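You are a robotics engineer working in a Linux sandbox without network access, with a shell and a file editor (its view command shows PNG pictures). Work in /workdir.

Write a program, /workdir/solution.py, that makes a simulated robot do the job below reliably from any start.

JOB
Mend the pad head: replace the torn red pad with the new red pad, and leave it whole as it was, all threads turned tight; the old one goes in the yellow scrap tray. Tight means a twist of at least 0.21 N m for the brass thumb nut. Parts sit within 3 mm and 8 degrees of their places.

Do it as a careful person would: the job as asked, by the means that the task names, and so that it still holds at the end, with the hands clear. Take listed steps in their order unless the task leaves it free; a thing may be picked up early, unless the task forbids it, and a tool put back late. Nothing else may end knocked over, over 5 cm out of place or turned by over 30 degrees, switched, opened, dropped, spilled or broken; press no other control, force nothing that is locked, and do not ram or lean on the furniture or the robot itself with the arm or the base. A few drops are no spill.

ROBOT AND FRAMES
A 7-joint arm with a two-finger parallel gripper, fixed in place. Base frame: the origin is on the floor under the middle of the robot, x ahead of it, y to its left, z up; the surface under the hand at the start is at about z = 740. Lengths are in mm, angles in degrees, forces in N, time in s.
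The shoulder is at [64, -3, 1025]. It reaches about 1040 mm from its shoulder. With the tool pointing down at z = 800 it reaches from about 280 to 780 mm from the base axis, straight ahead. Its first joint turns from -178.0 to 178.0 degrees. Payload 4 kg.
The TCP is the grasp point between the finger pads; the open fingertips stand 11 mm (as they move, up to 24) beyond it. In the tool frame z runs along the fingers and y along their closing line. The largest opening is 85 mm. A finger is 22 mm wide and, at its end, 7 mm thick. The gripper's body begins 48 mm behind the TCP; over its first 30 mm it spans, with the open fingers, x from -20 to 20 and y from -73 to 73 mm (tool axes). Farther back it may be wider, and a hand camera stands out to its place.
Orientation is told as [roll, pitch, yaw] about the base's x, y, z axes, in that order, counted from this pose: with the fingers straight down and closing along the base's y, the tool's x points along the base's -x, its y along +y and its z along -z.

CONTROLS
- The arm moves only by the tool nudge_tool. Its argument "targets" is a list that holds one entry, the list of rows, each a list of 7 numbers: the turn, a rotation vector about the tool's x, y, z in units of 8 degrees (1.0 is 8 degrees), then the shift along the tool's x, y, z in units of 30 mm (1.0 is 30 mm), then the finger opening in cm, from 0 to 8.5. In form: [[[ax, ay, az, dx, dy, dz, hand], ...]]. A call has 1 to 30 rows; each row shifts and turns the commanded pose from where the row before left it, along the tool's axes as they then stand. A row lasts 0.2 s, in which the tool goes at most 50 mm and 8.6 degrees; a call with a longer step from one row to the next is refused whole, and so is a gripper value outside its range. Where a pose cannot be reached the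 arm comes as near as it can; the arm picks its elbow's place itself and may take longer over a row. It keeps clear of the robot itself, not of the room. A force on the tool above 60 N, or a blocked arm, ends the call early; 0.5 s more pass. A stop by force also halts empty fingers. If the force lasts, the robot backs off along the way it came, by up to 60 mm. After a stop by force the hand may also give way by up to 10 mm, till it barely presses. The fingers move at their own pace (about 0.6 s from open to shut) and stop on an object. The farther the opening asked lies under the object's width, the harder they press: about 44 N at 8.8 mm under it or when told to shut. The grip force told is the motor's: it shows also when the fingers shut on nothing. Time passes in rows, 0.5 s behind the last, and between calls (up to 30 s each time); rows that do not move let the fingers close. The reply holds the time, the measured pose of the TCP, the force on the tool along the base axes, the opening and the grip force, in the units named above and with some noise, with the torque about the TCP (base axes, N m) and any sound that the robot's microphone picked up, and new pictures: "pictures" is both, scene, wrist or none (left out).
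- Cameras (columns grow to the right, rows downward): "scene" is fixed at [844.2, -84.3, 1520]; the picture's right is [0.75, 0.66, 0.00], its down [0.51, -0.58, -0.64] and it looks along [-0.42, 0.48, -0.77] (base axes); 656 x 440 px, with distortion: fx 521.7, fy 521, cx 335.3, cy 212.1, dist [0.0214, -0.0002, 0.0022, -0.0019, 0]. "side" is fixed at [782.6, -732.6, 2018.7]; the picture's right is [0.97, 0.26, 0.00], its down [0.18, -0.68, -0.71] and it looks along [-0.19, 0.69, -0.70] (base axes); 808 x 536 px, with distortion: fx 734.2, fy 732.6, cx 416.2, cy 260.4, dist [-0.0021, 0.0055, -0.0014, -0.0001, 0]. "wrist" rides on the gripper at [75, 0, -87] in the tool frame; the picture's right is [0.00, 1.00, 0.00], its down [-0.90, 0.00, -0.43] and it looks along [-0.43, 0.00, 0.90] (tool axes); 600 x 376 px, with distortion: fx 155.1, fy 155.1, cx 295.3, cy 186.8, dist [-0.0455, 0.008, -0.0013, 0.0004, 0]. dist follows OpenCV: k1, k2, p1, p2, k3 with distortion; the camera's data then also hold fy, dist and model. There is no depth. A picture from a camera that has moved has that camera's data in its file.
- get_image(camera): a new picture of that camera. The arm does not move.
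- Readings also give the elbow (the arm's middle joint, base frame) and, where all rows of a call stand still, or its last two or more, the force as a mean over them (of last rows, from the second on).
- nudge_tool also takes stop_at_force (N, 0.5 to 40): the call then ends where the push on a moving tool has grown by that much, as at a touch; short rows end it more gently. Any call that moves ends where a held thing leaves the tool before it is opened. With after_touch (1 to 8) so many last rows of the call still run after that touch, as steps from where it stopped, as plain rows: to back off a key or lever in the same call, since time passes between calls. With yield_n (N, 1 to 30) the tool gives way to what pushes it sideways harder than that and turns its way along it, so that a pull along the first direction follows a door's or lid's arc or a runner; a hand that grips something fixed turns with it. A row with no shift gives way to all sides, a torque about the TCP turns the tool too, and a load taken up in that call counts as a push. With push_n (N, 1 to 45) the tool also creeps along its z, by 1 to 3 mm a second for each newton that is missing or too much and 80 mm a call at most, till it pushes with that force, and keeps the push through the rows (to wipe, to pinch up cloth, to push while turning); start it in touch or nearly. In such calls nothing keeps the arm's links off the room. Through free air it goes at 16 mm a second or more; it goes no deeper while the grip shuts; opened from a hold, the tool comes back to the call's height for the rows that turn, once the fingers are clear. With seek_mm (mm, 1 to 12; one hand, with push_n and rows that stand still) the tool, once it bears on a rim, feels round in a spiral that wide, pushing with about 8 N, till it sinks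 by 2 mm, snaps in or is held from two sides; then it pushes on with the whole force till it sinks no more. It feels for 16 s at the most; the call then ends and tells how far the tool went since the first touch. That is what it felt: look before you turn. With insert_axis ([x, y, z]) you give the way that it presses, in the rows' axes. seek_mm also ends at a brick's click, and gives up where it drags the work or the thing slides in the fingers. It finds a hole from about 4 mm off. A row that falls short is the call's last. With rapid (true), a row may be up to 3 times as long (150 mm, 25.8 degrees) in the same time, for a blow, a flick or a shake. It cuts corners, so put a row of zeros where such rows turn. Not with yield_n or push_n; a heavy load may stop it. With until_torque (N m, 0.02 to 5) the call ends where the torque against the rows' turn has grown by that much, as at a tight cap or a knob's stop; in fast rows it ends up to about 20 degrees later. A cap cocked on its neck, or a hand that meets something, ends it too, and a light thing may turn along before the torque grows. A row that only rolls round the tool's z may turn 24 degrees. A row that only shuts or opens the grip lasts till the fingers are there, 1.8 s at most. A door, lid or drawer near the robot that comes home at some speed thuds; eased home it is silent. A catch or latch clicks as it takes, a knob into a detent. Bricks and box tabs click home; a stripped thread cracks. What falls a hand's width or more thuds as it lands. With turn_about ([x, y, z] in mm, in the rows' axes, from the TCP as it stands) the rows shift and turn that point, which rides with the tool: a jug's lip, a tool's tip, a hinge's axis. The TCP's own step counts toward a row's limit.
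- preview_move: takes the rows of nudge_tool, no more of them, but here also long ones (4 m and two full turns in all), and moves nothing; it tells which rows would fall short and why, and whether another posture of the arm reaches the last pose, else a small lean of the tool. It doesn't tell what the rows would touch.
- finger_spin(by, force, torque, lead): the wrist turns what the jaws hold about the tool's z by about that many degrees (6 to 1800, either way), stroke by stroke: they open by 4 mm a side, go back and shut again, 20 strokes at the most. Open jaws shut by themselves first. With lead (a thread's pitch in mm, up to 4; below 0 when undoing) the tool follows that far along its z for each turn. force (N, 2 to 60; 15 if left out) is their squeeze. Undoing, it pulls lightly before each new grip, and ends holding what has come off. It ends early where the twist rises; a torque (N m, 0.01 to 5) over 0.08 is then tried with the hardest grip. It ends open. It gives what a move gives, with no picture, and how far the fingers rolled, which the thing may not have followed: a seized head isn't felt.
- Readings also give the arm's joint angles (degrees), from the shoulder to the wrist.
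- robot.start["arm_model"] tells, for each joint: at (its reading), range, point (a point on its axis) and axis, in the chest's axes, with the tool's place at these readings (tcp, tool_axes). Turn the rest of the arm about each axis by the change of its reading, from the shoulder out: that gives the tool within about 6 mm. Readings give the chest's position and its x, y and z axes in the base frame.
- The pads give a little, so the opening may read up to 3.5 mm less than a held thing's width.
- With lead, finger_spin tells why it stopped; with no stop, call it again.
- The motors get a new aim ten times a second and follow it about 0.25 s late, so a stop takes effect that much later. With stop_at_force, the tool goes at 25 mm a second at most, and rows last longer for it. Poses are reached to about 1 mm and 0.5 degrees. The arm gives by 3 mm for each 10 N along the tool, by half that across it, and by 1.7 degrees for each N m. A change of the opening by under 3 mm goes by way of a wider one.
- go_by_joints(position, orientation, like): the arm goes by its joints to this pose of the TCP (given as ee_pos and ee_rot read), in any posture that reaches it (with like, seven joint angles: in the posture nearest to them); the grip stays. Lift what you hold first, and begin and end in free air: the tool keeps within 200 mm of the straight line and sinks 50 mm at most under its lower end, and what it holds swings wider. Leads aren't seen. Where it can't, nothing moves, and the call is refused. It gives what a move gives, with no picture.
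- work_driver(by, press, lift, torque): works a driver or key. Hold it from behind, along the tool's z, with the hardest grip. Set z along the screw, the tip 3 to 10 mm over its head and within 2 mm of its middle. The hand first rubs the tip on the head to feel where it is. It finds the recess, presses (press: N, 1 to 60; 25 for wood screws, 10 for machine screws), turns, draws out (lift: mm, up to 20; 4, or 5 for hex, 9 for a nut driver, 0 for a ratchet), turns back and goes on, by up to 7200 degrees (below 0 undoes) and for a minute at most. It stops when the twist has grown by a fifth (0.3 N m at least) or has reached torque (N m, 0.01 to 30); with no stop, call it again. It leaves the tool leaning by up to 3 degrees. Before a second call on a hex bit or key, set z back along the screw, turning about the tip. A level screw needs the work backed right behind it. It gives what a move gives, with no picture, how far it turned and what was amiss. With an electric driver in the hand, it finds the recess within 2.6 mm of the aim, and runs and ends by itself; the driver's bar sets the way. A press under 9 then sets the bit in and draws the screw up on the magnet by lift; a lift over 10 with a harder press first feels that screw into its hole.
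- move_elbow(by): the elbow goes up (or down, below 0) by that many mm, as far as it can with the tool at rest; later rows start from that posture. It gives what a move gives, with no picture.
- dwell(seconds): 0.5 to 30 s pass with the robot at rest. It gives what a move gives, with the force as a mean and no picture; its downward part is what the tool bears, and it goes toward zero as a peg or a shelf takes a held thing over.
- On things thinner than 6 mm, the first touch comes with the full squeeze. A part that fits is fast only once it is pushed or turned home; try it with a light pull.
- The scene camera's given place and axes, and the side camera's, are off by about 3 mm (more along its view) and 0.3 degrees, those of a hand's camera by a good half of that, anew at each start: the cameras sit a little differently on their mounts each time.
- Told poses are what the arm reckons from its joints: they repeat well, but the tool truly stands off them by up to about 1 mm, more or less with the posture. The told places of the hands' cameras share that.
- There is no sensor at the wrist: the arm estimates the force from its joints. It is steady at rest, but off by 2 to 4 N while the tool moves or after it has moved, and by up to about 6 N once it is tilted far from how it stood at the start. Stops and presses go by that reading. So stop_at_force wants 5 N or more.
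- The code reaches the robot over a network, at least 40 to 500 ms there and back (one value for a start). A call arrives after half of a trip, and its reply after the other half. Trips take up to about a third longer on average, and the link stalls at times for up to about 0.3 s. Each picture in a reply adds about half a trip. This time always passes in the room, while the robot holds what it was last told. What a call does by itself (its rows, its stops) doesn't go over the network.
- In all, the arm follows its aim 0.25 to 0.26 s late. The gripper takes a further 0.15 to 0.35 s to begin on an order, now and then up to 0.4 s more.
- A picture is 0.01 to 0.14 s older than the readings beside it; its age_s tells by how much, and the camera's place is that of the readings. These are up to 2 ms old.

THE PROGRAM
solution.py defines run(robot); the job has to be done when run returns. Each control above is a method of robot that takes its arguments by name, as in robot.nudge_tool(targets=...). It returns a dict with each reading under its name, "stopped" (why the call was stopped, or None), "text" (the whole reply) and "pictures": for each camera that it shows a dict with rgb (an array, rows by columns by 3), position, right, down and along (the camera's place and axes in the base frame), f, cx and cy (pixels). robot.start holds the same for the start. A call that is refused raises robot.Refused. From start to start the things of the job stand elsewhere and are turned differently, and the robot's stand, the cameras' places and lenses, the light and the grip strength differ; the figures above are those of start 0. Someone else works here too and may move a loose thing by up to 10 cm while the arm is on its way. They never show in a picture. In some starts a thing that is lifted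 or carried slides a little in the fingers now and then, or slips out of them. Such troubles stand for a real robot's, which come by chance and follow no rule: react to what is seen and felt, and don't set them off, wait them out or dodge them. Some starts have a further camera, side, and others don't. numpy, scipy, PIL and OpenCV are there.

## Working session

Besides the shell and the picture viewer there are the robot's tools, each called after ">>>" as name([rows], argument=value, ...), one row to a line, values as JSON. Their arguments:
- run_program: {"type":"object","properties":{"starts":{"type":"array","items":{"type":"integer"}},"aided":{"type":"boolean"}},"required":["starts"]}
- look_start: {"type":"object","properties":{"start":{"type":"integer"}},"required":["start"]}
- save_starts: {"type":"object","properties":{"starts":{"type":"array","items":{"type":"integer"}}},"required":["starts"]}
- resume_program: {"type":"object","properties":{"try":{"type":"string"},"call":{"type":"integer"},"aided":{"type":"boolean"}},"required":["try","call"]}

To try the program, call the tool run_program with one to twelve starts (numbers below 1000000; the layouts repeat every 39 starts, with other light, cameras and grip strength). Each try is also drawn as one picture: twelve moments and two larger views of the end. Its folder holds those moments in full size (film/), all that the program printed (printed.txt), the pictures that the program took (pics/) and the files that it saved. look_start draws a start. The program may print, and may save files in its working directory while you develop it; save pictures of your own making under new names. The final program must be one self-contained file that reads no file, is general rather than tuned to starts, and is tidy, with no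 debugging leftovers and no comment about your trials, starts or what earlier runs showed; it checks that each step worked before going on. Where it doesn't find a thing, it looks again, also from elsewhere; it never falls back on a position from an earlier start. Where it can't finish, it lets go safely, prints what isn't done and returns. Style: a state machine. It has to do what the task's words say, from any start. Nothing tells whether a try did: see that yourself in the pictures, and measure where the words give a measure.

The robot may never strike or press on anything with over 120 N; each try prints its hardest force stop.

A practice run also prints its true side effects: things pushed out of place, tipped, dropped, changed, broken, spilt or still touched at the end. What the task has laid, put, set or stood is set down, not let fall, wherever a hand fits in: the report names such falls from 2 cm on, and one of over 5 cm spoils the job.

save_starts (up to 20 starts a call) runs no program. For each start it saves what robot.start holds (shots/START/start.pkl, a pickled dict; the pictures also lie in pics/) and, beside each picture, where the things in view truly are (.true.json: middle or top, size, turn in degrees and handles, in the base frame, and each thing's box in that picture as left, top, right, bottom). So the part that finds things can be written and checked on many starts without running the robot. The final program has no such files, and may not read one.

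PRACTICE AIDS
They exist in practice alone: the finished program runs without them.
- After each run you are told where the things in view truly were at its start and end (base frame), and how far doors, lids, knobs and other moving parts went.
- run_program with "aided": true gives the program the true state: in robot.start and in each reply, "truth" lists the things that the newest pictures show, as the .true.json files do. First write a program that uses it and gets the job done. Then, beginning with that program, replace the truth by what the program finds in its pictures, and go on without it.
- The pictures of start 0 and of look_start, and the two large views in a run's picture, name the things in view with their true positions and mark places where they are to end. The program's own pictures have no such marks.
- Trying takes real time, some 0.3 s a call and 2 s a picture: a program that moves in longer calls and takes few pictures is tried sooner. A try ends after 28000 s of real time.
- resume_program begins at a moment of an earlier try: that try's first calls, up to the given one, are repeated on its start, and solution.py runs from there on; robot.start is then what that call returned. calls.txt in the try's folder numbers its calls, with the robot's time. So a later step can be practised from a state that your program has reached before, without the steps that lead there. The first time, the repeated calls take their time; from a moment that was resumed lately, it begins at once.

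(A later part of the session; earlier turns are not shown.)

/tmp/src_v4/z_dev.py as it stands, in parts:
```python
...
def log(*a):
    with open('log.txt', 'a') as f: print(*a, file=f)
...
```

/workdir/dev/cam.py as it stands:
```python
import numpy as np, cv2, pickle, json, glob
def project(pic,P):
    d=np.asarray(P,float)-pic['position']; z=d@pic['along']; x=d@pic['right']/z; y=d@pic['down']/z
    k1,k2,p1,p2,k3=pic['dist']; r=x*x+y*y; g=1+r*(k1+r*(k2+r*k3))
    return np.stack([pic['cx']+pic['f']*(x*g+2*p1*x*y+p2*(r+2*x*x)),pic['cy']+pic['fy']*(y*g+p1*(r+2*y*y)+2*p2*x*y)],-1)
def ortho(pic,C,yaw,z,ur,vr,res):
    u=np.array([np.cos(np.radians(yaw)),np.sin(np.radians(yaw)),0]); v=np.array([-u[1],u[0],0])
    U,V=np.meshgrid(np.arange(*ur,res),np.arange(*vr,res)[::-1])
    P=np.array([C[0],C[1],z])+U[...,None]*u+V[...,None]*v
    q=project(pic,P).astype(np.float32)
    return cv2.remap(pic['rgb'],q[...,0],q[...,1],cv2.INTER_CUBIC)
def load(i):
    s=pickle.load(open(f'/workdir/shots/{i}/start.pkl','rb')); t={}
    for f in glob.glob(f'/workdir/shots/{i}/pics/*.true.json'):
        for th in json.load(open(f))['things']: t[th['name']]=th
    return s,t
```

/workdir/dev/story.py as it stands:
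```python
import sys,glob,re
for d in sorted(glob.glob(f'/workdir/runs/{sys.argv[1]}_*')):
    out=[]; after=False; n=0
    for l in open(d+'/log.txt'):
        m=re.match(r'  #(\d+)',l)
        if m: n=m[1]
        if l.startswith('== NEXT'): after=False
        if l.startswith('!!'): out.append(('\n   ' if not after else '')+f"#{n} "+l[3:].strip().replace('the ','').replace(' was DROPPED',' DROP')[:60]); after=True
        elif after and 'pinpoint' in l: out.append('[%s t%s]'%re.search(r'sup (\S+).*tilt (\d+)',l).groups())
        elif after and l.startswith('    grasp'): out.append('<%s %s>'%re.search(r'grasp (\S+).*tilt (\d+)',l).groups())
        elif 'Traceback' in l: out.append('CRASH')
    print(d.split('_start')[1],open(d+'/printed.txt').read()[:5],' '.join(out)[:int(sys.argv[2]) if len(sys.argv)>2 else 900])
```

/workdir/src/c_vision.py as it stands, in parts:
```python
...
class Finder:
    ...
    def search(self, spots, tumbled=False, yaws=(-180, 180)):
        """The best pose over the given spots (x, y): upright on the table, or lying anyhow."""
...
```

```bash
cd /workdir; for s in 100 101 102 103 104 105 106 107 108 109 110 111; do echo -n "$s: "; grep -A1 "^== " runs/017_start$s/log.txt | grep "^== " | awk '{for(i=1;i<=NF;i++) if($i=="call") c=$(i+1); if(p=="UNSCREW"||p=="FIT") printf "%s%d ", substr(p,1,1), c-pc; p=$2; pc=c}'; echo; done; awk '/^== FIT dust/{f=1} f' runs/017_start110/log.txt | grep -v quality | cut -c1-230 | head -48
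```

```text
100: U26 U28 F14 F13 F14 F14 F16 
101: U26 U26 F16 F16 F14 F13 F13 
102: U27 U27 F16 F14 F11 F11 F3 F15 
103: U26 U26 F15 F14 F2 F13 F14 F2 F16 
104: U28 U27 F2 F16 F2 F14 F13 F14 F16 
105: U26 U28 F2 F17 F13 F11 F14 F17 
106: U26 U28 F13 F16 F12 F2 F2 F12 F15 
107: U28 U26 F16 F2 F14 F13 F14 F16 
108: U26 U28 F15 F17 F14 F14 F2 F15 
109: U28 U28 F16 F16 F14 F11 F3 F16 
110: U25 U26 F2 F16 F16 F12 F14 F25 F16 
111: U26 U25 F16 F17 F14 F11 F2 F3 F17 
== FIT dust cover call 397 t 945.0 cpu 31
  #398 nudge30  t951.7 p[573.0, 431.5, 859.1] r[0.0, -0.1, -45.1] F[-1.1, -1.0, 1.0] Tz0.1 w56.1 g29.3 j3 -0.8 j7 94.6 e1236 
  #399 nudge3  t952.9 p[573.4, 431.2, 856.7] r[0.1, 0.0, -45.1] F[-0.4, -0.4, 1.6] Tz0.3 w56.1 g30.0 j3 -0.9 j7 94.7 e1236 
  #400 nudge1 {'pictures': 'wrist'} t953.6 p[573.4, 431.2, 856.6] r[0.1, 0.0, -45.1] F[-0.54, -0.22, 1.69] Tz0.27 w56.1 g30.3 j3 -0.9 j7 94.7 e1236 
    fit COVER n1 sup 0.88 step [ 0.37  0.01 -0.07 -0.12 -0.28 -0.06] -> [573.93 431.12 824.83 -45.08  -0.18   0.08]
  #401 nudge2  t954.7 p[573.0, 431.1, 853.7] r[0.1, 0.0, -45.1] F[-0.3, 0.3, 2.4] Tz0.06 w56.1 g30.0 j3 -0.9 j7 94.6 e1236 
  #402 nudge7 {'stop_at_force': 8.0} t956.9 p[572.2, 430.5, 821.5] r[0.0, 0.0, -45.1] F[-0.7, -0.4, 0.1] Tz0.36 w56.1 g30.1 j3 -1.1 j7 94.5 e1226 
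  #403 nudge2  t957.8 p[573.2, 431.2, 820.8] r[-0.4, 0.2, -45.1] F[0.5, -0.4, -0.4] Tz0.21 w56.1 g30.2 j3 -1.2 j7 94.6 e1222 
  #404 nudge2  t958.8 p[572.7, 431.0, 819.5] r[0.0, 0.0, -45.1] F[0.2, -0.1, 0.7] Tz0.01 w56.1 g29.8 j3 -1.1 j7 94.5 e1225 
  #405 nudge2  t959.8 p[572.6, 430.9, 817.7] r[0.0, 0.0, -45.1] F[-0.5, 0.2, 1.2] Tz0.17 w56.1 g29.7 j3 -1.1 j7 94.5 e1224 
  #406 nudge9 {'stop_at_force': 5} t962.3 p[572.6, 431.7, 814.6] r[-0.1, -0.3, -44.8] F[-0.4, 0.4, 1.9] Tz0.08 w56.1 g30.1 j3 -1.1 j7 94.5 e1222 stopped in row 9: the force on the tool changed by as much as was asked; the commande
  #407 nudge1  t963.0 p[572.7, 431.9, 814.6] r[-0.1, -0.3, -44.8] F[-0.45, 0.27, 2.09] Tz0.01 w56.1 g30.3 j3 -1.1 j7 94.5 e1221 
  #408 nudge3 {'push_n': 8, 'seek_mm': 3} t980.2 p[572.0, 431.6, 813.9] r[-0.3, 0.2, -44.4] F[-0.81, 0.52, 8.01] Tz0.22 w56.1 g30.0 j3 -2.7 j7 94.7 e1220 the tool went since the first touch: [-0.8, -0.4, -0.6]
  #409 nudge1  t981.0 p[572.0, 431.6, 813.9] r[-0.3, 0.2, -44.4] F[-1.55, 0.9, 8.33] Tz0.2 w56.1 g30.2 j3 -2.7 j7 94.6 e1220 
  #410 nudge3 {'stop_at_force': 13} t982.2 p[572.0, 431.2, 815.0] r[-0.3, 0.3, -44.3] F[0.2, 2.8, -0.9] Tz0.07 w56.1 g30.4 j3 -2.9 j7 94.8 e1221 
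  #411 nudge2  t983.2 p[572.0, 431.2, 815.0] r[-0.2, 0.4, -44.3] F[-0.6, 2.9, 0.0] Tz0.11 w56.1 g30.6 j3 -2.9 j7 94.8 e1221 
  #412 nudge2  t984.1 p[573.1, 429.9, 817.5] r[-0.4, 0.0, -45.0] F[0.0, 0.9, -0.3] Tz0.12 w56.1 g30.1 j3 -2.6 j7 94.1 e1221 
  #413 nudge2  t985.1 p[572.8, 430.9, 817.1] r[-0.4, 0.1, -45.0] F[0.0, -0.3, 0.1] Tz0.07 w56.1 g29.7 j3 -2.6 j7 94.0 e1221 
  #414 nudge2  t986.1 p[572.7, 431.0, 817.4] r[-0.2, -0.2, -45.0] F[0.1, 0.2, 2.6] Tz0.01 w56.1 g29.9 j3 -2.5 j7 93.8 e1222 
  #415 nudge2  t987.1 p[571.9, 431.9, 815.0] r[-0.2, -0.3, -44.8] F[1.0, 1.4, 2.2] Tz0.19 w56.1 g30.1 j3 -2.5 j7 93.8 e1221 
  #416 nudge2  t988.0 p[572.0, 431.8, 815.1] r[-0.1, -0.2, -44.8] F[-2.6, 1.6, 0.1] Tz0.31 w56.1 g30.0 j3 -2.6 j7 93.9 e1222 
  #417 nudge6 {'stop_at_force': 5} t989.8 p[572.0, 431.7, 814.1] r[-0.1, 0.2, -44.7] F[-3.5, 1.4, 3.4] Tz0.38 w56.1 g29.8 j3 -2.8 j7 94.2 e1221 
  #418 nudge3 {'stop_at_force': 6} t991.0 p[572.0, 431.8, 814.0] r[-0.2, 0.1, -44.7] F[-3.9, 1.0, 7.1] Tz0.37 w56.1 g30.4 j3 -2.8 j7 94.2 e1220 
  #419 nudge1  t991.8 p[572.1, 431.8, 814.0] r[-0.2, 0.1, -44.7] F[-3.77, 1.02, 7.18] Tz0.36 w56.1 g30.1 j3 -2.8 j7 94.2 e1220 
  #420 nudge3 {'push_n': 8, 'seek_mm': 3} t1008.6 p[571.3, 432.6, 813.3] r[0.6, -0.9, -46.1] F[-0.37, 1.08, 8.28] Tz1.31 w56.5 g29.3 j3 -3.4 j7 91.7 e1226 the tool went since the first touch: [-0.9, 0.7, -0.7]
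  #421 nudge1  t1009.3 p[571.3, 432.5, 813.3] r[0.6, -0.9, -46.1] F[0.36, 0.3, 8.93] Tz1.33 w56.5 g30.3 j3 -3.4 j7 91.7 e1226 
  #422 nudge5 {'stop_at_force': 13} t1010.9 p[570.0, 430.9, 820.5] r[0.7, -0.8, -47.5] F[0.3, 0.3, 0.0] Tz-0.02 w56.5 g30.4 j3 -3.3 j7 90.4 e1231 
!! FIT: the dust cover doesn't go into its place
== RECOVER dust cover call 422 t 1010.9 cpu 32
  #423 nudge9 {'stop_at_force': 13} t1013.3 p[570.2, 431.1, 846.9] r[0.8, -0.8, -47.4] F[0.1, 0.0, 0.6] Tz-0.12 w56.5 g30.3 j3 -3.5 j7 90.5 e1241 
  #424 nudge1 {'pictures': 'wrist'} t1014.1 p[570.1, 431.0, 846.4] r[0.7, -0.8, -47.4] F[0.07, 0.3, 0.72] Tz0.04 w56.5 g30.1 j3 -3.5 j7 90.5 e1240 
    fit COVER n1 sup 0.88 step [ 0.71  0.03 -2.24 -0.07  0.82  0.61] -> [571.46 430.56 812.48 -46.69   0.11   0.73]
    SLID dust cover [ 0.71  0.03 -2.24 -0.07  0.82  0.61]
== PARK dust cover call 424 t 1014.1 cpu 32
  #425 nudge28  t1020.6 p[650.5, 138.1, 820.8] r[0.9, -1.4, -47.9] F[0.1, 0.5, 2.3] Tz0.07 w56.5 g30.5 j3 -5.4 j7 114.9 e1288 
  #426 nudge1 {'pictures': 'wrist'} t1021.4 p[650.3, 138.1, 820.7] r[0.9, -1.4, -47.9] F[0.22, 0.46, 2.35] Tz0.15 w56.5 g30.7 j3 -5.4 j7 114.9 e1288 
    fit COVER n1 sup 0.76 step [-1.11  0.29 -1.07 -0.88  1.21  0.33] -> [651.45 138.48 785.72 -46.84   0.72   0.04]
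    SLID dust cover [-1.11  0.29 -1.07 -0.88  1.21  0.33]
  #427 nudge1 {'pictures': 'wrist'} t1022.3 p[650.4, 138.1, 820.8] r[0.9, -1.4, -47.9] F[0.11, 0.49, 2.18] Tz0.13 w56.5 g30.5 j3 -5.4 j7 114.9 e1288 
  #428 get_image {'camera': 'scene'}
  #429 get_image {'camera': 'side'}
  #430 nudge2  t1023.7 p[650.2, 137.6, 796.2] r[1.6, -2.2, -48.4] F[0.1, 0.4, -0.2] Tz-0.04 w56.5 g30.2 j3 -5.0 j7 113.8 e1281 
  #431 nudge4 {'stop_at_force': 8.0} t1025.1 p[650.4, 137.6, 778.6] r[1.6, -2.2, -48.4] F[-0.2, 1.1, 1.2] Tz0.06 w56.1 g30.5 j3 -5.0 j7 113.5 e1272 
  #432 nudge14 {'stop_at_force': 6} t1026.8 p[650.6, 137.7, 775.5] r[1.6, -2.2, -48.3] F[0.0, 0.6, 2.7] Tz0.23 w56.1 g29.8 j3 -5.1 j7 113.5 e1271 stopped in row 6: the force on the tool changed by as much as was asked; the command
  #433 nudge2  t1028.4 p[650.5, 137.9, 775.5] r[1.4, -2.7, -48.3] F[-0.32, 0.76, 1.79] Tz0.09 w70.3 g0.2 j3 -4.7 j7 113.1 e1271 
  #434 nudge4  t1029.8 p[648.6, 138.9, 809.0] r[1.4, -2.7, -48.3] F[0.1, -0.3, 0.9] Tz0.15 w70.3 g0.1 j3 -5.3 j7 113.1 e1288 
== PICK dust cover call 434 t 1029.8 cpu 32
    grasp w56 (12, 20) tilt 0 [ 0.   0.  31.8  0.   0.   0. ] open 74
```

>>> run_program(starts=[117,118,119,120,121,122,123,124,125,126,127,128])

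```text
start 117: the program ran to its end; ended at 946 s after 399 calls; force stops 0; side effects: none; picture: runs/018_start117/film.png
truly, at the start (base frame, mm): blue printing pad middle [433.0, 501.0, 783.0], turned -45.0 degrees; new red pad middle [312.0, 651.0, 761.0], turned -171.0 degrees; white printing pad middle [501.0, 433.0, 783.0], turned -45.0 degrees; clamp plate middle [467.0, 467.0, 777.0], turned -45.0 degrees; dust cover middle [467.0, 467.0, 796.0], turned -45.0 degrees; brass thumb nut middle [392.0, 541.0, 788.0], turned -45.0 degrees; brass thumb nut middle [541.0, 392.0, 788.0], turned -45.0 degrees; torn red pad middle [467.0, 467.0, 783.0], turned -45.0 degrees; yellow scrap tray top [620.0, 211.0, 744.0], turned -23.0 degrees
truly, at the end (base frame, mm): blue printing pad middle [433.0, 501.0, 783.0], turned -45.0 degrees; new red pad middle [468.0, 467.0, 783.0], turned 135.0 degrees; white printing pad middle [501.0, 433.0, 783.0], turned -45.0 degrees; clamp plate middle [468.0, 467.0, 777.0], turned -45.0 degrees; dust cover middle [467.0, 467.0, 796.0], turned -45.0 degrees; brass thumb nut middle [393.0, 541.0, 788.0], turned -4.0 degrees; brass thumb nut middle [541.0, 392.0, 788.0], turned 23.0 degrees; torn red pad middle [620.0, 210.0, 765.0], turned -45.0 degrees; yellow scrap tray top [620.0, 211.0, 744.0], turned -23.0 degrees; pad head middle [467.0, 467.0, 771.0], turned -45.0 degrees; scrap tray middle [620.0, 211.0, 760.0], turned -23.0 degrees
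Done: the new pad is in, both nuts are tight, the cover is on, the torn pad is in the tray.

start 118: the program ran to its end; ended at 1142 s after 491 calls; force stops 0; side effects: none; picture: runs/018_start118/film.png
truly, at the start (base frame, mm): blue printing pad middle [574.0, 430.0, 783.0], turned -45.0 degrees; new red pad middle [374.0, 461.0, 761.0], turned -174.0 degrees; white printing pad middle [642.0, 362.0, 783.0], turned -45.0 degrees; clamp plate middle [608.0, 396.0, 777.0], turned -45.0 degrees; dust cover middle [608.0, 396.0, 796.0], turned -45.0 degrees; brass thumb nut middle [534.0, 470.0, 788.0], turned -45.0 degrees; brass thumb nut middle [682.0, 322.0, 788.0], turned -45.0 degrees; torn red pad middle [608.0, 396.0, 783.0], turned -45.0 degrees; yellow scrap tray top [733.0, 168.0, 744.0], turned -11.0 degrees; pad head middle [608.0, 396.0, 771.0], turned -45.0 degrees
truly, at the end (base frame, mm): blue printing pad middle [574.0, 430.0, 783.0], turned -45.0 degrees; new red pad middle [609.0, 396.0, 783.0], turned 45.0 degrees; white printing pad middle [642.0, 362.0, 783.0], turned -45.0 degrees; clamp plate middle [608.0, 396.0, 777.0], turned -45.0 degrees; dust cover middle [608.0, 396.0, 796.0], turned -45.0 degrees; brass thumb nut middle [534.0, 470.0, 788.0], turned -23.0 degrees; brass thumb nut middle [682.0, 322.0, 788.0], turned 35.0 degrees; torn red pad middle [739.0, 168.0, 765.0], turned -45.0 degrees; yellow scrap tray top [733.0, 168.0, 744.0], turned -11.0 degrees; pad head middle [608.0, 396.0, 771.0], turned -45.0 degrees; scrap tray middle [733.0, 168.0, 760.0], turned -11.0 degrees
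Done: the new pad is in, both nuts are tight, the cover is on, the torn pad is in the tray.

start 119: the program ran to its end; ended at 1301 s after 605 calls; force stops 0; side effects: none; picture: runs/018_start119/film.png
truly, at the start (base frame, mm): blue printing pad middle [468.0, 465.0, 783.0], turned -45.0 degrees; new red pad middle [312.0, 597.0, 761.0], turned 1.0 degrees; white printing pad middle [536.0, 397.0, 783.0], turned -45.0 degrees; clamp plate middle [502.0, 431.0, 777.0], turned -45.0 degrees; dust cover middle [502.0, 431.0, 796.0], turned -45.0 degrees; brass thumb nut middle [428.0, 506.0, 788.0], turned -45.0 degrees; brass thumb nut middle [576.0, 357.0, 788.0], turned -45.0 degrees; torn red pad middle [502.0, 431.0, 783.0], turned -45.0 degrees; yellow scrap tray top [700.0, 252.0, 744.0], turned -65.0 degrees; pad head middle [502.0, 431.0, 771.0], turned -45.0 degrees; scrap tray middle [700.0, 252.0, 760.0], turned -65.0 degrees
truly, at the end (base frame, mm): blue printing pad middle [468.0, 466.0, 783.0], turned -45.0 degrees; new red pad middle [502.0, 432.0, 783.0], turned -46.0 degrees; white printing pad middle [535.0, 398.0, 783.0], turned -45.0 degrees; clamp plate middle [502.0, 431.0, 777.0], turned -45.0 degrees; dust cover middle [502.0, 431.0, 796.0], turned -45.0 degrees; brass thumb nut middle [428.0, 506.0, 788.0], turned -24.0 degrees; brass thumb nut middle [576.0, 357.0, 788.0], turned 66.0 degrees; torn red pad middle [702.0, 247.0, 765.0], turned -59.0 degrees; yellow scrap tray top [700.0, 252.0, 744.0], turned -65.0 degrees; pad head middle [502.0, 432.0, 771.0], turned -45.0 degrees; scrap tray middle [700.0, 252.0, 760.0], turned -65.0 degrees; leaflet middle [719.0, 585.0, 873.0], turned -49.0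 degrees
Done: the new pad is in, both nuts are tight, the cover is on, the torn pad is in the tray.
FIT#273 FIT#328

start 120: the program ran to its end; ended at 1249 s after 495 calls; force stops 0; side effects: none; picture: runs/018_start120/film.png
truly, at the start (base frame, mm): blue printing pad middle [468.0, 465.0, 783.0], turned -45.0 degrees; new red pad middle [324.0, 672.0, 761.0], turned 96.0 degrees; white printing pad middle [536.0, 398.0, 783.0], turned -45.0 degrees; clamp plate middle [502.0, 432.0, 777.0], turned -45.0 degrees; dust cover middle [502.0, 432.0, 796.0], turned -45.0 degrees; brass thumb nut middle [428.0, 506.0, 788.0], turned -45.0 degrees; brass thumb nut middle [576.0, 357.0, 788.0], turned -45.0 degrees; torn red pad middle [502.0, 432.0, 783.0], turned -45.0 degrees; yellow scrap tray top [674.0, 226.0, 744.0], turned -51.0 degrees; scrap tray middle [674.0, 226.0, 760.0], turned -51.0 degrees; pad head middle [502.0, 432.0, 771.0], turned -45.0 degrees
truly, at the end (base frame, mm): blue printing pad middle [468.0, 465.0, 783.0], turned -45.0 degrees; new red pad middle [502.0, 431.0, 783.0], turned 134.0 degrees; white printing pad middle [536.0, 398.0, 783.0], turned -45.0 degrees; clamp plate middle [502.0, 431.0, 777.0], turned -45.0 degrees; dust cover middle [502.0, 431.0, 796.0], turned -45.0 degrees; brass thumb nut middle [428.0, 505.0, 788.0], turned -10.0 degrees; brass thumb nut middle [577.0, 357.0, 788.0], turned 21.0 degrees; torn red pad middle [672.0, 228.0, 765.0], turned -45.0 degrees; yellow scrap tray top [674.0, 226.0, 744.0], turned -51.0 degrees; pad head middle [502.0, 431.0, 771.0], turned -45.0 degrees; scrap tray middle [674.0, 226.0, 760.0], turned -51.0 degrees; leaflet middle [696.0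, 620.0, 873.0], turned -36.0 degrees
Done: the new pad is in, both nuts are tight, the cover is on, the torn pad is in the tray.

start 121: the program ran to its end; ended at 1117 s after 420 calls; force stops 0; side effects: none; picture: runs/018_start121/film.png
truly, at the start (base frame, mm): blue printing pad middle [397.0, 536.0, 783.0], turned -45.0 degrees; new red pad middle [281.0, 672.0, 761.0], turned 47.0 degrees; white printing pad middle [465.0, 468.0, 783.0], turned -45.0 degrees; clamp plate middle [431.0, 502.0, 777.0], turned -45.0 degrees; dust cover middle [431.0, 502.0, 796.0], turned -45.0 degrees; brass thumb nut middle [357.0, 576.0, 788.0], turned -45.0 degrees; brass thumb nut middle [506.0, 428.0, 788.0], turned -45.0 degrees; torn red pad middle [431.0, 502.0, 783.0], turned -45.0 degrees; yellow scrap tray top [687.0, 395.0, 744.0], turned -35.0 degrees; pad head middle [431.0, 502.0, 771.0], turned -45.0 degrees
truly, at the end (base frame, mm): blue printing pad middle [397.0, 536.0, 783.0], turned -45.0 degrees; new red pad middle [432.0, 502.0, 783.0], turned 46.0 degrees; white printing pad middle [465.0, 468.0, 783.0], turned -45.0 degrees; clamp plate middle [432.0, 501.0, 777.0], turned -45.0 degrees; dust cover middle [432.0, 502.0, 796.0], turned -45.0 degrees; brass thumb nut middle [357.0, 576.0, 788.0], turned -39.0 degrees; brass thumb nut middle [506.0, 428.0, 788.0], turned 19.0 degrees; torn red pad middle [683.0, 387.0, 765.0], turned 60.0 degrees; yellow scrap tray top [687.0, 395.0, 744.0], turned -35.0 degrees; pad head middle [431.0, 502.0, 771.0], turned -45.0 degrees; scrap tray middle [687.0, 395.0, 760.0], turned -35.0 degrees
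Done: the new pad is in, both nuts are tight, the cover is on, the torn pad is in the tray.

start 122: the program ran to its end; ended at 1382 s after 635 calls; force stops 0; side effects: none; picture: runs/018_start122/film.png
truly, at the start (base frame, mm): blue printing pad middle [433.0, 359.0, 783.0], turned -45.0 degrees; new red pad middle [283.0, 378.0, 761.0], turned 98.0 degrees; white printing pad middle [501.0, 292.0, 783.0], turned -45.0 degrees; clamp plate middle [467.0, 325.0, 777.0], turned -45.0 degrees; dust cover middle [467.0, 325.0, 796.0], turned -45.0 degrees; brass thumb nut middle [392.0, 400.0, 788.0], turned -45.0 degrees; brass thumb nut middle [541.0, 251.0, 788.0], turned -45.0 degrees; torn red pad middle [467.0, 325.0, 783.0], turned -45.0 degrees; yellow scrap tray top [658.0, 80.0, 744.0], turned -35.0 degrees; scrap tray middle [658.0, 80.0, 760.0], turned -35.0 degrees
truly, at the end (base frame, mm): blue printing pad middle [432.0, 360.0, 783.0], turned -45.0 degrees; new red pad middle [466.0, 325.0, 783.0], turned 45.0 degrees; white printing pad middle [500.0, 292.0, 783.0], turned -45.0 degrees; clamp plate middle [467.0, 326.0, 777.0], turned -45.0 degrees; dust cover middle [467.0, 326.0, 796.0], turned -45.0 degrees; brass thumb nut middle [392.0, 400.0, 788.0], turned -20.0 degrees; brass thumb nut middle [540.0, 251.0, 788.0], turned 39.0 degrees; torn red pad middle [659.0, 76.0, 765.0], turned -36.0 degrees; yellow scrap tray top [658.0, 80.0, 744.0], turned -35.0 degrees; pad head middle [466.0, 326.0, 771.0], turned -45.0 degrees; leaflet middle [592.0, 485.0, 873.0], turned -36.0 degrees; scrap tray middle [658.0, 80.0, 760.0], turned -35.0 degrees
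Done: the new pad is in, both nuts are tight, the cover is on, the torn pad is in the tray.
PARK#207 PARK#420 PARK#463 FIT#506

start 123: the program ran to its end; ended at 1086 s after 447 calls; force stops 0; side effects: none; picture: runs/018_start123/film.png
truly, at the start (base frame, mm): blue printing pad middle [433.0, 430.0, 783.0], turned -45.0 degrees; new red pad middle [339.0, 307.0, 761.0], turned 51.0 degrees; white printing pad middle [500.0, 362.0, 783.0], turned -45.0 degrees; clamp plate middle [467.0, 396.0, 777.0], turned -45.0 degrees; dust cover middle [467.0, 396.0, 796.0], turned -45.0 degrees; brass thumb nut middle [392.0, 470.0, 788.0], turned -45.0 degrees; brass thumb nut middle [541.0, 322.0, 788.0], turned -45.0 degrees; torn red pad middle [467.0, 396.0, 783.0], turned -45.0 degrees; yellow scrap tray top [704.0, 241.0, 744.0], turned -62.0 degrees; pad head middle [467.0, 396.0, 771.0], turned -45.0 degrees
truly, at the end (base frame, mm): blue printing pad middle [432.0, 430.0, 783.0], turned -45.0 degrees; new red pad middle [466.0, 396.0, 783.0], turned 44.0 degrees; white printing pad middle [500.0, 362.0, 783.0], turned -45.0 degrees; clamp plate middle [466.0, 396.0, 777.0], turned -45.0 degrees; dust cover middle [467.0, 396.0, 796.0], turned -45.0 degrees; brass thumb nut middle [392.0, 470.0, 788.0], turned -24.0 degrees; brass thumb nut middle [540.0, 322.0, 788.0], turned 37.0 degrees; torn red pad middle [711.0, 238.0, 765.0], turned -60.0 degrees; yellow scrap tray top [704.0, 241.0, 744.0], turned -62.0 degrees; pad head middle [466.0, 396.0, 771.0], turned -45.0 degrees; scrap tray middle [704.0, 241.0, 760.0], turned -62.0 degrees
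Done: the new pad is in, both nuts are tight, the cover is on, the torn pad is in the tray.

start 124: the program ran to its end; ended at 997 s after 466 calls; force stops 0; side effects: none; picture: runs/018_start124/film.png
truly, at the start (base frame, mm): blue printing pad middle [362.0, 430.0, 783.0], turned -45.0 degrees; new red pad middle [388.0, 553.0, 761.0], turned 65.0 degrees; white printing pad middle [430.0, 362.0, 783.0], turned -45.0 degrees; clamp plate middle [396.0, 396.0, 777.0], turned -45.0 degrees; dust cover middle [396.0, 396.0, 796.0], turned -45.0 degrees; brass thumb nut middle [322.0, 470.0, 788.0], turned -45.0 degrees; brass thumb nut middle [470.0, 322.0, 788.0], turned -45.0 degrees; torn red pad middle [396.0, 396.0, 783.0], turned -45.0 degrees; yellow scrap tray top [463.0, 138.0, 744.0], turned -39.0 degrees; pad head middle [396.0, 396.0, 771.0], turned -45.0 degrees
truly, at the end (base frame, mm): blue printing pad middle [362.0, 430.0, 783.0], turned -45.0 degrees; new red pad middle [396.0, 396.0, 783.0], turned 136.0 degrees; white printing pad middle [430.0, 362.0, 783.0], turned -45.0 degrees; clamp plate middle [396.0, 396.0, 777.0], turned -45.0 degrees; dust cover middle [396.0, 396.0, 796.0], turned -45.0 degrees; brass thumb nut middle [322.0, 470.0, 788.0], turned -34.0 degrees; brass thumb nut middle [470.0, 322.0, 788.0], turned 23.0 degrees; torn red pad middle [463.0, 143.0, 765.0], turned -45.0 degrees; yellow scrap tray top [463.0, 138.0, 744.0], turned -39.0 degrees; pad head middle [396.0, 396.0, 771.0], turned -45.0 degrees; scrap tray middle [463.0, 138.0, 760.0], turned -39.0 degrees
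Done: the new pad is in, both nuts are tight, the cover is on, the torn pad is in the tray.

start 125: the program ran to its end; ended at 1139 s after 539 calls; force stops 0; side effects: none; picture: runs/018_start125/film.png
truly, at the start (base frame, mm): blue printing pad middle [539.0, 465.0, 783.0], turned -45.0 degrees; new red pad middle [454.0, 402.0, 761.0], turned 100.0 degrees; white printing pad middle [607.0, 397.0, 783.0], turned -45.0 degrees; clamp plate middle [573.0, 431.0, 777.0], turned -45.0 degrees; dust cover middle [573.0, 431.0, 796.0], turned -45.0 degrees; brass thumb nut middle [499.0, 506.0, 788.0], turned -45.0 degrees; brass thumb nut middle [647.0, 357.0, 788.0], turned -45.0 degrees; torn red pad middle [573.0, 431.0, 783.0], turned -45.0 degrees; yellow scrap tray top [777.0, 227.0, 744.0], turned -59.0 degrees; pad head middle [573.0, 431.0, 771.0], turned -45.0 degrees; scrap tray middle [777.0, 227.0, 760.0], turned -59.0 degrees
truly, at the end (base frame, mm): blue printing pad middle [539.0, 466.0, 783.0], turned -45.0 degrees; new red pad middle [573.0, 432.0, 783.0], turned 135.0 degrees; white printing pad middle [607.0, 398.0, 783.0], turned -45.0 degrees; clamp plate middle [573.0, 432.0, 777.0], turned -45.0 degrees; dust cover middle [574.0, 431.0, 796.0], turned -45.0 degrees; brass thumb nut middle [499.0, 506.0, 788.0], turned -8.0 degrees; brass thumb nut middle [647.0, 357.0, 788.0], turned 95.0 degrees; torn red pad middle [773.0, 225.0, 765.0], turned -14.0 degrees; yellow scrap tray top [777.0, 227.0, 744.0], turned -59.0 degrees; pad head middle [573.0, 432.0, 771.0], turned -45.0 degrees; scrap tray middle [777.0, 227.0, 760.0], turned -59.0 degrees; leaflet middle [753.0, 595.0, 873.0], turned -63.0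 degrees
Done: the new pad is in, both nuts are tight, the cover is on, the torn pad is in the tray.

start 126: the program ran to its end; ended at 1040 s after 442 calls; force stops 0; side effects: none; picture: runs/018_start126/film.png
truly, at the start (base frame, mm): blue printing pad middle [539.0, 465.0, 783.0], turned -45.0 degrees; new red pad middle [682.0, 455.0, 761.0], turned -125.0 degrees; white printing pad middle [607.0, 398.0, 783.0], turned -45.0 degrees; clamp plate middle [573.0, 432.0, 777.0], turned -45.0 degrees; dust cover middle [573.0, 432.0, 796.0], turned -45.0 degrees; brass thumb nut middle [498.0, 506.0, 788.0], turned -45.0 degrees; brass thumb nut middle [647.0, 357.0, 788.0], turned -45.0 degrees; torn red pad middle [573.0, 432.0, 783.0], turned -45.0 degrees; yellow scrap tray top [748.0, 251.0, 744.0], turned -67.0 degrees; pad head middle [573.0, 432.0, 771.0], turned -45.0 degrees
truly, at the end (base frame, mm): blue printing pad middle [538.0, 466.0, 783.0], turned -45.0 degrees; new red pad middle [572.0, 432.0, 783.0], turned -45.0 degrees; white printing pad middle [606.0, 398.0, 783.0], turned -45.0 degrees; clamp plate middle [573.0, 432.0, 777.0], turned -45.0 degrees; dust cover middle [573.0, 432.0, 796.0], turned -45.0 degrees; brass thumb nut middle [498.0, 506.0, 788.0], turned -22.0 degrees; brass thumb nut middle [646.0, 357.0, 788.0], turned 48.0 degrees; torn red pad middle [747.0, 250.0, 765.0], turned -15.0 degrees; yellow scrap tray top [748.0, 251.0, 744.0], turned -67.0 degrees; pad head middle [572.0, 432.0, 771.0], turned -45.0 degrees; scrap tray middle [748.0, 251.0, 760.0], turned -67.0 degrees
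Done: the new pad is in, both nuts are tight, the cover is on, the torn pad is in the tray.

start 127: the program ran to its end; ended at 1043 s after 427 calls; force stops 0; side effects: none; picture: runs/018_start127/film.png
truly, at the start (base frame, mm): blue printing pad middle [539.0, 395.0, 783.0], turned -45.0 degrees; new red pad middle [431.0, 594.0, 761.0], turned -21.0 degrees; white printing pad middle [607.0, 327.0, 783.0], turned -45.0 degrees; clamp plate middle [573.0, 361.0, 777.0], turned -45.0 degrees; dust cover middle [573.0, 361.0, 796.0], turned -45.0 degrees; brass thumb nut middle [499.0, 435.0, 788.0], turned -45.0 degrees; brass thumb nut middle [647.0, 286.0, 788.0], turned -45.0 degrees; torn red pad middle [573.0, 361.0, 783.0], turned -45.0 degrees; yellow scrap tray top [704.0, 91.0, 744.0], turned -26.0 degrees; scrap tray middle [704.0, 91.0, 760.0], turned -26.0 degrees
truly, at the end (base frame, mm): blue printing pad middle [538.0, 395.0, 783.0], turned -45.0 degrees; new red pad middle [572.0, 361.0, 783.0], turned -44.0 degrees; white printing pad middle [606.0, 327.0, 783.0], turned -45.0 degrees; clamp plate middle [573.0, 361.0, 777.0], turned -45.0 degrees; dust cover middle [573.0, 361.0, 796.0], turned -45.0 degrees; brass thumb nut middle [498.0, 435.0, 788.0], turned -25.0 degrees; brass thumb nut middle [647.0, 286.0, 788.0], turned 36.0 degrees; torn red pad middle [707.0, 91.0, 765.0], turned -45.0 degrees; yellow scrap tray top [704.0, 91.0, 744.0], turned -26.0 degrees; pad head middle [572.0, 361.0, 771.0], turned -45.0 degrees; scrap tray middle [704.0, 91.0, 760.0], turned -26.0 degrees; leaflet middle [725.0, 511.0, 873.0], turned -47.0 degrees
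Done: the new pad is in, both nuts are tight, the cover is on, the torn pad is in the tray.

start 128: the program ran to its end; ended at 1066 s after 442 calls; force stops 0; side effects: none; picture: runs/018_start128/film.png
truly, at the start (base frame, mm): blue printing pad middle [503.0, 430.0, 783.0], turned -45.0 degrees; new red pad middle [603.0, 455.0, 761.0], turned 142.0 degrees; white printing pad middle [571.0, 362.0, 783.0], turned -45.0 degrees; clamp plate middle [537.0, 396.0, 777.0], turned -45.0 degrees; dust cover middle [537.0, 396.0, 796.0], turned -45.0 degrees; brass thumb nut middle [463.0, 470.0, 788.0], turned -45.0 degrees; brass thumb nut middle [612.0, 322.0, 788.0], turned -45.0 degrees; torn red pad middle [537.0, 396.0, 783.0], turned -45.0 degrees; yellow scrap tray top [661.0, 145.0, 744.0], turned -58.0 degrees
truly, at the end (base frame, mm): blue printing pad middle [504.0, 430.0, 783.0], turned -45.0 degrees; new red pad middle [537.0, 396.0, 783.0], turned -135.0 degrees; white printing pad middle [572.0, 362.0, 783.0], turned -45.0 degrees; clamp plate middle [538.0, 396.0, 777.0], turned -45.0 degrees; dust cover middle [538.0, 396.0, 796.0], turned -45.0 degrees; brass thumb nut middle [463.0, 470.0, 788.0], turned -10.0 degrees; brass thumb nut middle [612.0, 322.0, 788.0], turned 42.0 degrees; torn red pad middle [664.0, 145.0, 765.0], turned -45.0 degrees; yellow scrap tray top [661.0, 145.0, 744.0], turned -58.0 degrees; pad head middle [538.0, 396.0, 771.0], turned -45.0 degrees; scrap tray middle [661.0, 145.0, 760.0], turned -58.0 degrees; leaflet middle [627.0, 641.0, 873.0], turned -48.0 degrees
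Done: the new pad is in, both nuts are tight, the cover is on, the torn pad is in the tray.
PICK#236
```

```bash
cd /workdir; export OMP_NUM_THREADS=1; cp -r src /tmp/src_v5; python3 dev/story.py 018 900 | grep -v "Done: $"; for s in 119 122 125; do echo $s; grep -E "^==|^!!|SLID" runs/018_start$s/log.txt | sed -E 's/ call ([0-9]+) t.*/#\1/; s/^== //; s/(thumb|dust|clamp) //; s/ +/ /g' | grep -vE "^(NEXT|LIFT|PICK|CHECK|SCREW|TIGHTEN|RECOVER)" | sed -E 's/([0-9]\.[0-9])[0-9]/\1/g' | tail -n +9 | tr '\n' ';' | cut -c1-1500; echo; done
```

```text
   #273 FIT: clamp plate doesn't go into its place <w56 0> 
   #328 FIT: thumb nut slipped out of fingers [1.48 t0] [1.44 t0] <w30 0> <w30 0>
   #207 PARK: new pad didn't come to rest as expected [1.42 t0] <w42 0> 
   #420 PARK: dust cover didn't come to rest as expected [1.49 t0] <w56 0> <w56 0> #463 PARK: dust cover slipped out of fingers [1.52 t0] <w56 0> <w56 0> #506 FIT: dust cover slipped out of fingers [1.51 t0] <w56 0> <w56 0> <w56 0> <w56 0> <w56 0>
   #236 PICK: clamp plate isn't where it was [1.39 t0] [1.38 t0] <w56 0>
119
PARK nut#76;UNSCREW nut#86; SLID nut [-0.4 -0.0 -1.0 -0.2 -1.3 -0.7];PARK nut#114; SLID plate [-0.1 -0.6 -0.3 -0.0 0.0 -0.0];PARK plate#132;FIND_TORN torn pad#142; SLID torn pad [-0.0 -0.4 0.1 0.5 -3.7 0.8];SCRAP torn pad#158;LOCATE new pad#174;FIT new pad#192; SLID new pad [ 0.6 -0.1 -2.2 0.2 4.0 -0.4];PARK new pad#194;FIT new pad#214;FIT plate#245;!! FIT: the plate doesn't go into its place; SLID plate [-0.3 -0.1 -3.3 -0.6 2.9 -0.8];PARK plate#275;FIT plate#295;FIT nut#327;!! FIT: the nut slipped out of the fingers;LOCATE nut#330;FIT nut#356; SLID nut [-0.5 0.2 0.5 0.3 -1.6 0.1];PARK nut#358;FIT nut#378;FIT nut#437;FIT cover#492; SLID cover [ 0.2 -0.3 0.4 0.4 -0.0 0.0];PARK cover#495;FIT cover#515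; SLID cover [ 0.6 0.0 0.2 -0.0 -0.0 -0.0];PARK cover#518; SLID cover [-0.4 -0.0 -0.3 0.0 -0.0 -0. ]; SLID cover [ 0.5 0.1 -0.4 -0.0 -0.8 -0.3];PARK cover#538; SLID cover [-0.6 -0.3 -3.1 0.5 1.0 -0.0];FIT cover#558; SLID cover [-0.0 -0.4 0.4 0.6 -0.1 -0.0];PARK cover#561; SLID cover [-0.2 0.2 -3.0 -0.5 0.3 -0.0];FIT cover#581;RETREAT #603;

122
PARK nut#77;UNSCREW nut#87; SLID nut [-1.6 -0.0 -0.6 -0.4 0.9 -0.4];PARK nut#117; SLID plate [-0.3 -0.5 -0.3 0.4 -0.4 -0.1];PARK plate#135;FIND_TORN torn pad#145; SLID torn pad [-0.8 -0.1 -2.5 0.5 1.6 -2.6];SCRAP torn pad#161; SLID torn pad [-0.6 0.1 -3.0 -0.0 7.3 -3.3];LOCATE new pad#177;FIT new pad#195; SLID new pad [ 0.2 -0.4 -0.2 0.1 0.0 2.5];PARK new pad#197;!! PARK: the new pad didn't come to rest as expected;LOCATE new pad#209;FIT new pad#227;FIT plate#261;FIT nut#293;FIT nut#351; SLID cover [ 0.5 0.0 0.0 0.0 0.0 -0.0];PARK cover#410;!! PARK: the cover didn't come to rest as expected;LOCATE cover#422;FIT cover#440; SLID cover [-0.6 0.1 -5.6 -0.0 -0.3 -0.2];PARK cover#442; SLID cover [ 1.1 0.0 -2.5 -0.2 -0.0 -0.0]; SLID cover [ 0.3 0.0 -0.3 -0.1 0.1 -0.0];PARK cover#462;!! PARK: the cover slipped out of the fingers;LOCATE cover#465;FIT cover#483; SLID cover [-0.9 0. 0.1 -0. 0.3 0.1];PARK cover#485; SLID cover [ 1.2 0.0 -0.0 -0.1 -0.2 -0.0];FIT cover#505;!! FIT: the cover slipped out of the fingers;LOCATE cover#508;FIT cover#526; SLID cover [-1.2 0.1 -0.4 -0.2 0.4 0.0];PARK cover#528; SLID cover [ 1.4 -0.0 0.4 0.0 -0.3 -0.0];FIT cover#548; SLID cover [-0.8 0.1 -2.4 -0.1 -0.0 -0.3];PARK cover#550; SLID cover [ 0.9 -0.0 -0.2 0.0 0.0 0.0];FIT cover#570; SLID cover [-0.9 0.0 0.0 -0.1 0.4 0.1];PARK cover#572; SLID cover [ 0.6 0.1 0.2 -0.1 -0.4 -0.2]; SLID cover [-0.2 0.2 0.2 -0.5 0.0 -0.0];PARK cover#592;FIT cover#612; SLID cover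 [-0.9 0.0 -0.2 -0.0 0.3 -0. ];RETREAT #633;

125
PARK nut#75;UNSCREW nut#85; SLID nut [-1.0 0.1 -0.5 -0.3 -0.3 -0.3];PARK nut#115; SLID plate [-0.7 0.5 0.0 0.5 -0.4 -0.0];PARK plate#133;FIND_TORN torn pad#143; SLID torn pad [-0.5 0.4 -1.7 -0.2 1.7 -2.4];SCRAP torn pad#159;LOCATE new pad#175;FIT new pad#193;FIT plate#226;FIT nut#258; SLID nut [ 0.8 0.0 0.6 -0.2 -1.9 -0.2];PARK nut#260; SLID nut [-0.6 -0.2 -0.4 0.1 -0.1 -0.1];FIT nut#280;FIT nut#337; SLID cover [-1.5 -0.1 0.5 0.5 0.1 -0.0];PARK cover#396; SLID cover [-0.8 -0.0 0.4 0.2 0.1 -0.0];PARK cover#416; SLID cover [-0.4 0.1 -0.2 0.0 -0.0 -0.0]; SLID cover [-1.7 -0.1 0.0 0.4 0.0 -0.0];PARK cover#436; SLID cover [-1.7 1.8 0.4 4.5 0.5 -0.1];PARK cover#456; SLID cover [-1.6 0.0 0.5 0.2 0.0 -0.0];PARK cover#476; SLID cover [-1.4 0.1 0.5 -0.0 0.0 -0.0];PARK cover#496; SLID cover [-1.4 0.1 0.3 -0.0 0.1 -0.0];FIT cover#516; SLID cover [ 0.7 -0.2 0.3 0.5 -0.2 -0.0];RETREAT #537;
```

```bash
cd /workdir; export OMP_NUM_THREADS=1; cat dev/rv.py | head -30; sed -n '6,30p' dev/lib.py; grep -E -A1 "#(41[2-6]) " runs/018_start125/log.txt | cut -c1-170; cat > /tmp/t.py <<'EOF'
import re,glob,numpy as np,collections
H=collections.defaultdict(list)
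for f in glob.glob('/workdir/runs/01[78]_start*/log.txt'):
    for l in open(f):
        m=re.search(r'SLID (.*?) \[(.*)\]',l)
        if m: v=np.array(m.group(2).split(),float); H[m.group(1)].append((round(-v[2],1),round(np.hypot(*v[:2]),1),round(np.linalg.norm(v[3:]))))
for k,v in H.items():
    if k!='torn pad': print(k,' '.join(f'{a}/{b}/{c}' for a,b,c in sorted(v)))
EOF
python3 /tmp/t.py
```

```text
# views of a run by call number: R=Run('011_start60'); R.view(332); R.state(330)
exec(open('/workdir/dev/pins.py').read())
import re,ast
class Run:
    def __init__(s,name):
        s.dir=f'/workdir/runs/{name}'; s.calls={}; k=0; last=None
        names=sorted((f.split('/')[-1][:-4] for f in glob.glob(s.dir+'/pics/*.png') if '/000_' not in f),key=lambda x:int(x.split('_')[0]))
        for l in open(s.dir+'/log.txt'):
            m=re.match(r'  #(\d+) ',l)
            if not m or 'REFUSED' in l: continue
            p=re.search(r' p(\[.*?\]) r(\[.*?\]).* w([-\d.]+) g',l)
            if p:
                r=ast.literal_eval(p[2]); last=dict(pose=frame(*ast.literal_eval(p[1]),r[2],r[1],r[0]),width=float(p[3]))
            c=dict(last or {}); cam=re.search(r"'(?:pictures|camera)': '(\w+)'",l)
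            if cam: c['pic']=names[k]; k+=1; c['cam']=cam[1]; assert c['pic'].endswith(cam[1])
            s.calls[int(m[1])]=c
        s.gains={f.split('_')[-1][:-4]:white_balance(cv2.imread(f)[...,::-1]) for f in glob.glob(s.dir+'/pics/000_*.png')}
        s.states=[]; f=open(s.dir+'/states.pkl','rb')
        try:
            while True: s.states.append(pickle.loads(zlib.decompress(pickle.load(f))))
        except EOFError: pass
        s.start=int(name.split('start')[1])
    def picture(s,n):
        c=s.calls[n]; p=json.load(open(f"{s.dir}/pics/{c['pic']}.json")); p['rgb']=cv2.imread(f"{s.dir}/pics/{c['pic']}.png")[...,::-1].copy(); return p
    def view(s,n):
        c=s.calls[n]; v=View(s.picture(n),s.gains[c['cam']])
        if c['cam']=='wrist': v=v.corrected(s.raw(n)['eyes']['correction'])
        for b in hand_blocks(c['width'])[:7 if c['cam']=='wrist' else 99]: v.hide(place(c['pose'],b))
        v.hand=c['pose']; return v
    def raw(s,n): return [x for x in s.states if x['n']<=n][-1]
_G={}
def gains(s,cam='wrist'):
    if (s,cam) not in _G: _G[s,cam]=white_balance(load(s)[0]['pictures'][cam]['rgb'])
    return _G[s,cam]
def pv(run,name,cam='wrist'):
    p=pickle.load(open(f'/workdir/runs/{run}/{name}.pkl','rb')); v=View(p,gains(int(run.split('start')[1]),cam)); v.pic=p
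    v.hand=np.eye(4); v.hand[:3,3]=p['tcp']; v.hand[:3,:3]=p['R'] if p['R'][2,2]>0 else p['R']@np.diag([-1,1,-1])
    v.truth={}
    for t in p['truth'] or []: v.truth.setdefault(t['name'],[]).append(t)
    if cam=='wrist' and 'finger_blocks' in globals():
        for b in hand_blocks(p['width'])[:7]: v.hide(place(v.hand,b))
    return v
def tpose(t):
    if 'top' in t: return frame(t['top'][0],t['top'][1],740,t['yaw'])
    return frame(t['centre'][0],t['centre'][1],t['foot_top_z'][0],t['yaw'])
PAL=np.array([[0,110,0],[0,0,255],[0,220,255],[255,80,0],[230,230,230],[60,90,130],[0,0,0]],np.uint8)
def draw(v,items,k=1,classes=False,edges=True):
    im=PAL[v.classes] if classes else np.clip(v.rgb[...,::-1],0,255).astype(np.uint8)
    im=cv2.resize(im,None,fx=k,fy=k,interpolation=cv2.INTER_CUBIC).copy()
    for shape,pose in items:
        if edges and shape.outlines:
            pts,n,e,ok=match_edges(v,shape,pose,1.5)
            for q,o in zip((v.project(place(pose,pts))+.5)*k-.5,ok): cv2.circle(im,tuple(np.round(q*8).astype(int).tolist()),8,(255,0,255) if o else (255,255,0),-1,cv2.LINE_AA,3)
        else:
            for p in shape.patches:
  #412 nudge2  t965.3 p[334.3, 459.5, 772.0] r[0.0, 0.0, -44.7] F[0.6, 2.7, -0.5] Tz0.04 w74.5 g0.1 j3 -6.2 j7 71.2 e1304 
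  #413 nudge2  t966.9 p[334.4, 459.5, 772.1] r[0.1, 0.0, -44.7] F[0.05, 2.51, -0.51] Tz0.02 w56.0 g25.0 j3 -6.2 j7 71.2 e1304 
  #414 nudge1 {'pictures': 'wrist'} t967.7 p[334.4, 459.5, 772.1] r[0.1, 0.0, -44.7] F[0.3, 2.7, 0.16] Tz0.06 w56.0 g24.5 j3 -6.2 j7 71.2 e1304 
    fit COVER n1 sup 0.88 step [ 0.28  0.79  0.    0.    0.   -0.  ] -> [334.77 459.98 740.5  -44.68   0.     0.  ]
--
  #415 nudge6 {'stop_at_force': 13} t969.7 p[334.3, 460.0, 788.4] r[0.0, 0.0, -44.7] F[-0.7, 0.2, -2.8] Tz-0.09 w56.0 g24.3 j3 -6.5 j7 71.2 e1312 
  #416 nudge1 {'pictures': 'wrist'} t970.5 p[334.3, 459.9, 788.1] r[0.0, 0.0, -44.7] F[-0.51, 0.33, -2.61] Tz-0.07 w56.0 g25.3 j3 -6.5 j7 71.2 e1312 
    fit COVER n1 sup 0.69 step [-0.8  -0.01  0.47  0.27  0.1  -0.02] -> [334.06 460.9  756.96 -44.7    0.1    0.17]
clamp plate -0.8/0.3/0 -0.7/0.6/1 -0.1/0.8/0 -0.1/0.9/1 0.0/0.5/0 0.2/0.5/0 0.2/0.6/0 0.2/0.7/0 0.2/0.8/0 0.2/1.1/0 0.2/1.5/1 0.3/0.5/0 0.3/0.7/0 0.3/1.3/0 0.4/0.5/0 0.4/0.6/1 0.4/0.7/0 0.4/0.7/1 0.5/0.5/1 0.8/1.1/0 1.3/0.3/0 1.9/0.7/1 3.4/0.4/3 3.7/0.7/0 4.2/0.2/0 4.3/0.2/0
new pad 0.0/1.7/2 0.1/0.7/0 0.2/0.5/3 0.3/0.9/1 0.4/0.8/1 0.4/0.8/2 0.6/0.6/1 0.7/0.9/2 1.1/1.2/2 1.2/0.8/2 1.4/0.5/3 1.5/1.0/2 2.3/0.6/4 9.5/1.3/6
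dust cover -1.4/0.3/0 -1.2/0.2/0 -1.2/0.3/0 -1.0/0.2/0 -0.9/0.2/0 -0.9/0.5/0 -0.9/0.7/0 -0.9/0.8/0 -0.8/0.4/1 -0.8/0.5/0 -0.8/0.5/0 -0.8/0.5/0 -0.8/0.6/1 -0.7/0.3/0 -0.7/0.4/0 -0.7/0.6/0 -0.7/0.6/1 -0.7/0.8/0 -0.6/0.6/1 -0.6/0.6/1 -0.6/1.7/0 -0.5/0.4/0 -0.5/0.4/0 -0.5/0.4/1 -0.5/0.6/0 -0.5/0.6/0 -0.5/0.8/0 -0.5/1.4/0 -0.5/1.4/0 -0.5/1.6/1 -0.5/2.5/5 -0.4/0.5/0 -0.4/0.5/0 -0.4/0.6/0 -0.4/0.6/0 -0.4/0.6/0 -0.4/0.8/0 -0.4/0.8/1 -0.4/1.0/1 -0.3/0.6/0 -0.3/1.4/0 -0.2/0.4/1 -0.2/0.4/1 -0.2/0.6/0 -0.2/0.6/1 -0.2/0.7/1 -0.1/0.4/1 -0.1/0.6/0 -0.1/0.9/1 -0.1/1.0/0 -0.1/1.7/0 0.0/0.4/0 0.0/0.4/0 -0.0/0.5/0 -0.0/0.5/1 0.0/0.5/1 -0.0/0.8/1 0.0/0.9/0 -0.0/2.8/7 0.1/0.3/1 0.1/1.2/0 0.1/1.3/1 0.2/0.5/0 0.2/0.5/0 0.2/0.6/0 0.2/0.6/1 0.2/0.9/0 0.2/1.5/0 0.3/0.4/0 0.3/0.4/1 0.3/0.6/0 0.3/0.9/0 0.4/0.5/0 0.4/0.5/1 0.4/1.2/1 0.5/0.6/0 0.5/0.7/1 0.6/0.6/1 0.8/0.1/1 0.8/0.2/0 1.0/0.7/1 1.1/1.1/2 1.6/0.1/1 1.6/0.3/1 2.2/0.7/1 2.4/0.4/3 2.4/0.9/0 2.6/1.2/0 2.9/1.7/3 3.0/0.4/1 3.2/0.7/1 5.2/0.3/0 5.2/0.6/0 5.6/0.6/0 6.2/0.1/0 12.4/0.2/0 14.3/0.5/1
thumb nut -0.8/0.8/3 -0.7/0.9/2 -0.5/0.6/2 -0.5/0.7/2 -0.5/1.0/2 -0.3/0.7/1 -0.2/0.7/1 -0.1/1.0/1 -0.0/0.4/2 0.0/0.8/1 0.0/0.8/1 0.1/0.7/1 0.2/0.6/2 0.2/1.2/1 0.3/0.7/2 0.4/0.4/1 0.5/0.4/1 0.5/0.7/0 0.6/0.9/0 0.6/1.1/1 0.6/1.3/0 0.6/1.4/0 0.6/1.7/1 0.7/1.7/1 0.8/0.5/1 0.9/0.4/1 0.9/0.5/1 0.9/0.5/1 0.9/1.2/1 0.9/1.9/1 1.0/0.5/1 1.0/0.5/2 1.0/0.7/1 1.0/0.9/0 1.0/1.0/1 1.0/1.3/1 1.1/0.2/1 1.1/1.0/0 1.1/1.4/1 1.2/0.5/0 1.2/0.7/0 1.2/0.7/1 1.2/0.8/1 1.3/0.1/1 1.3/0.4/1 1.3/0.7/1 1.3/1.4/1 1.4/0.7/1 1.4/0.8/1 1.4/0.9/1 1.4/2.1/1 1.8/0.1/0 1.8/0.8/1 1.8/1.0/1 2.4/1.4/1
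```

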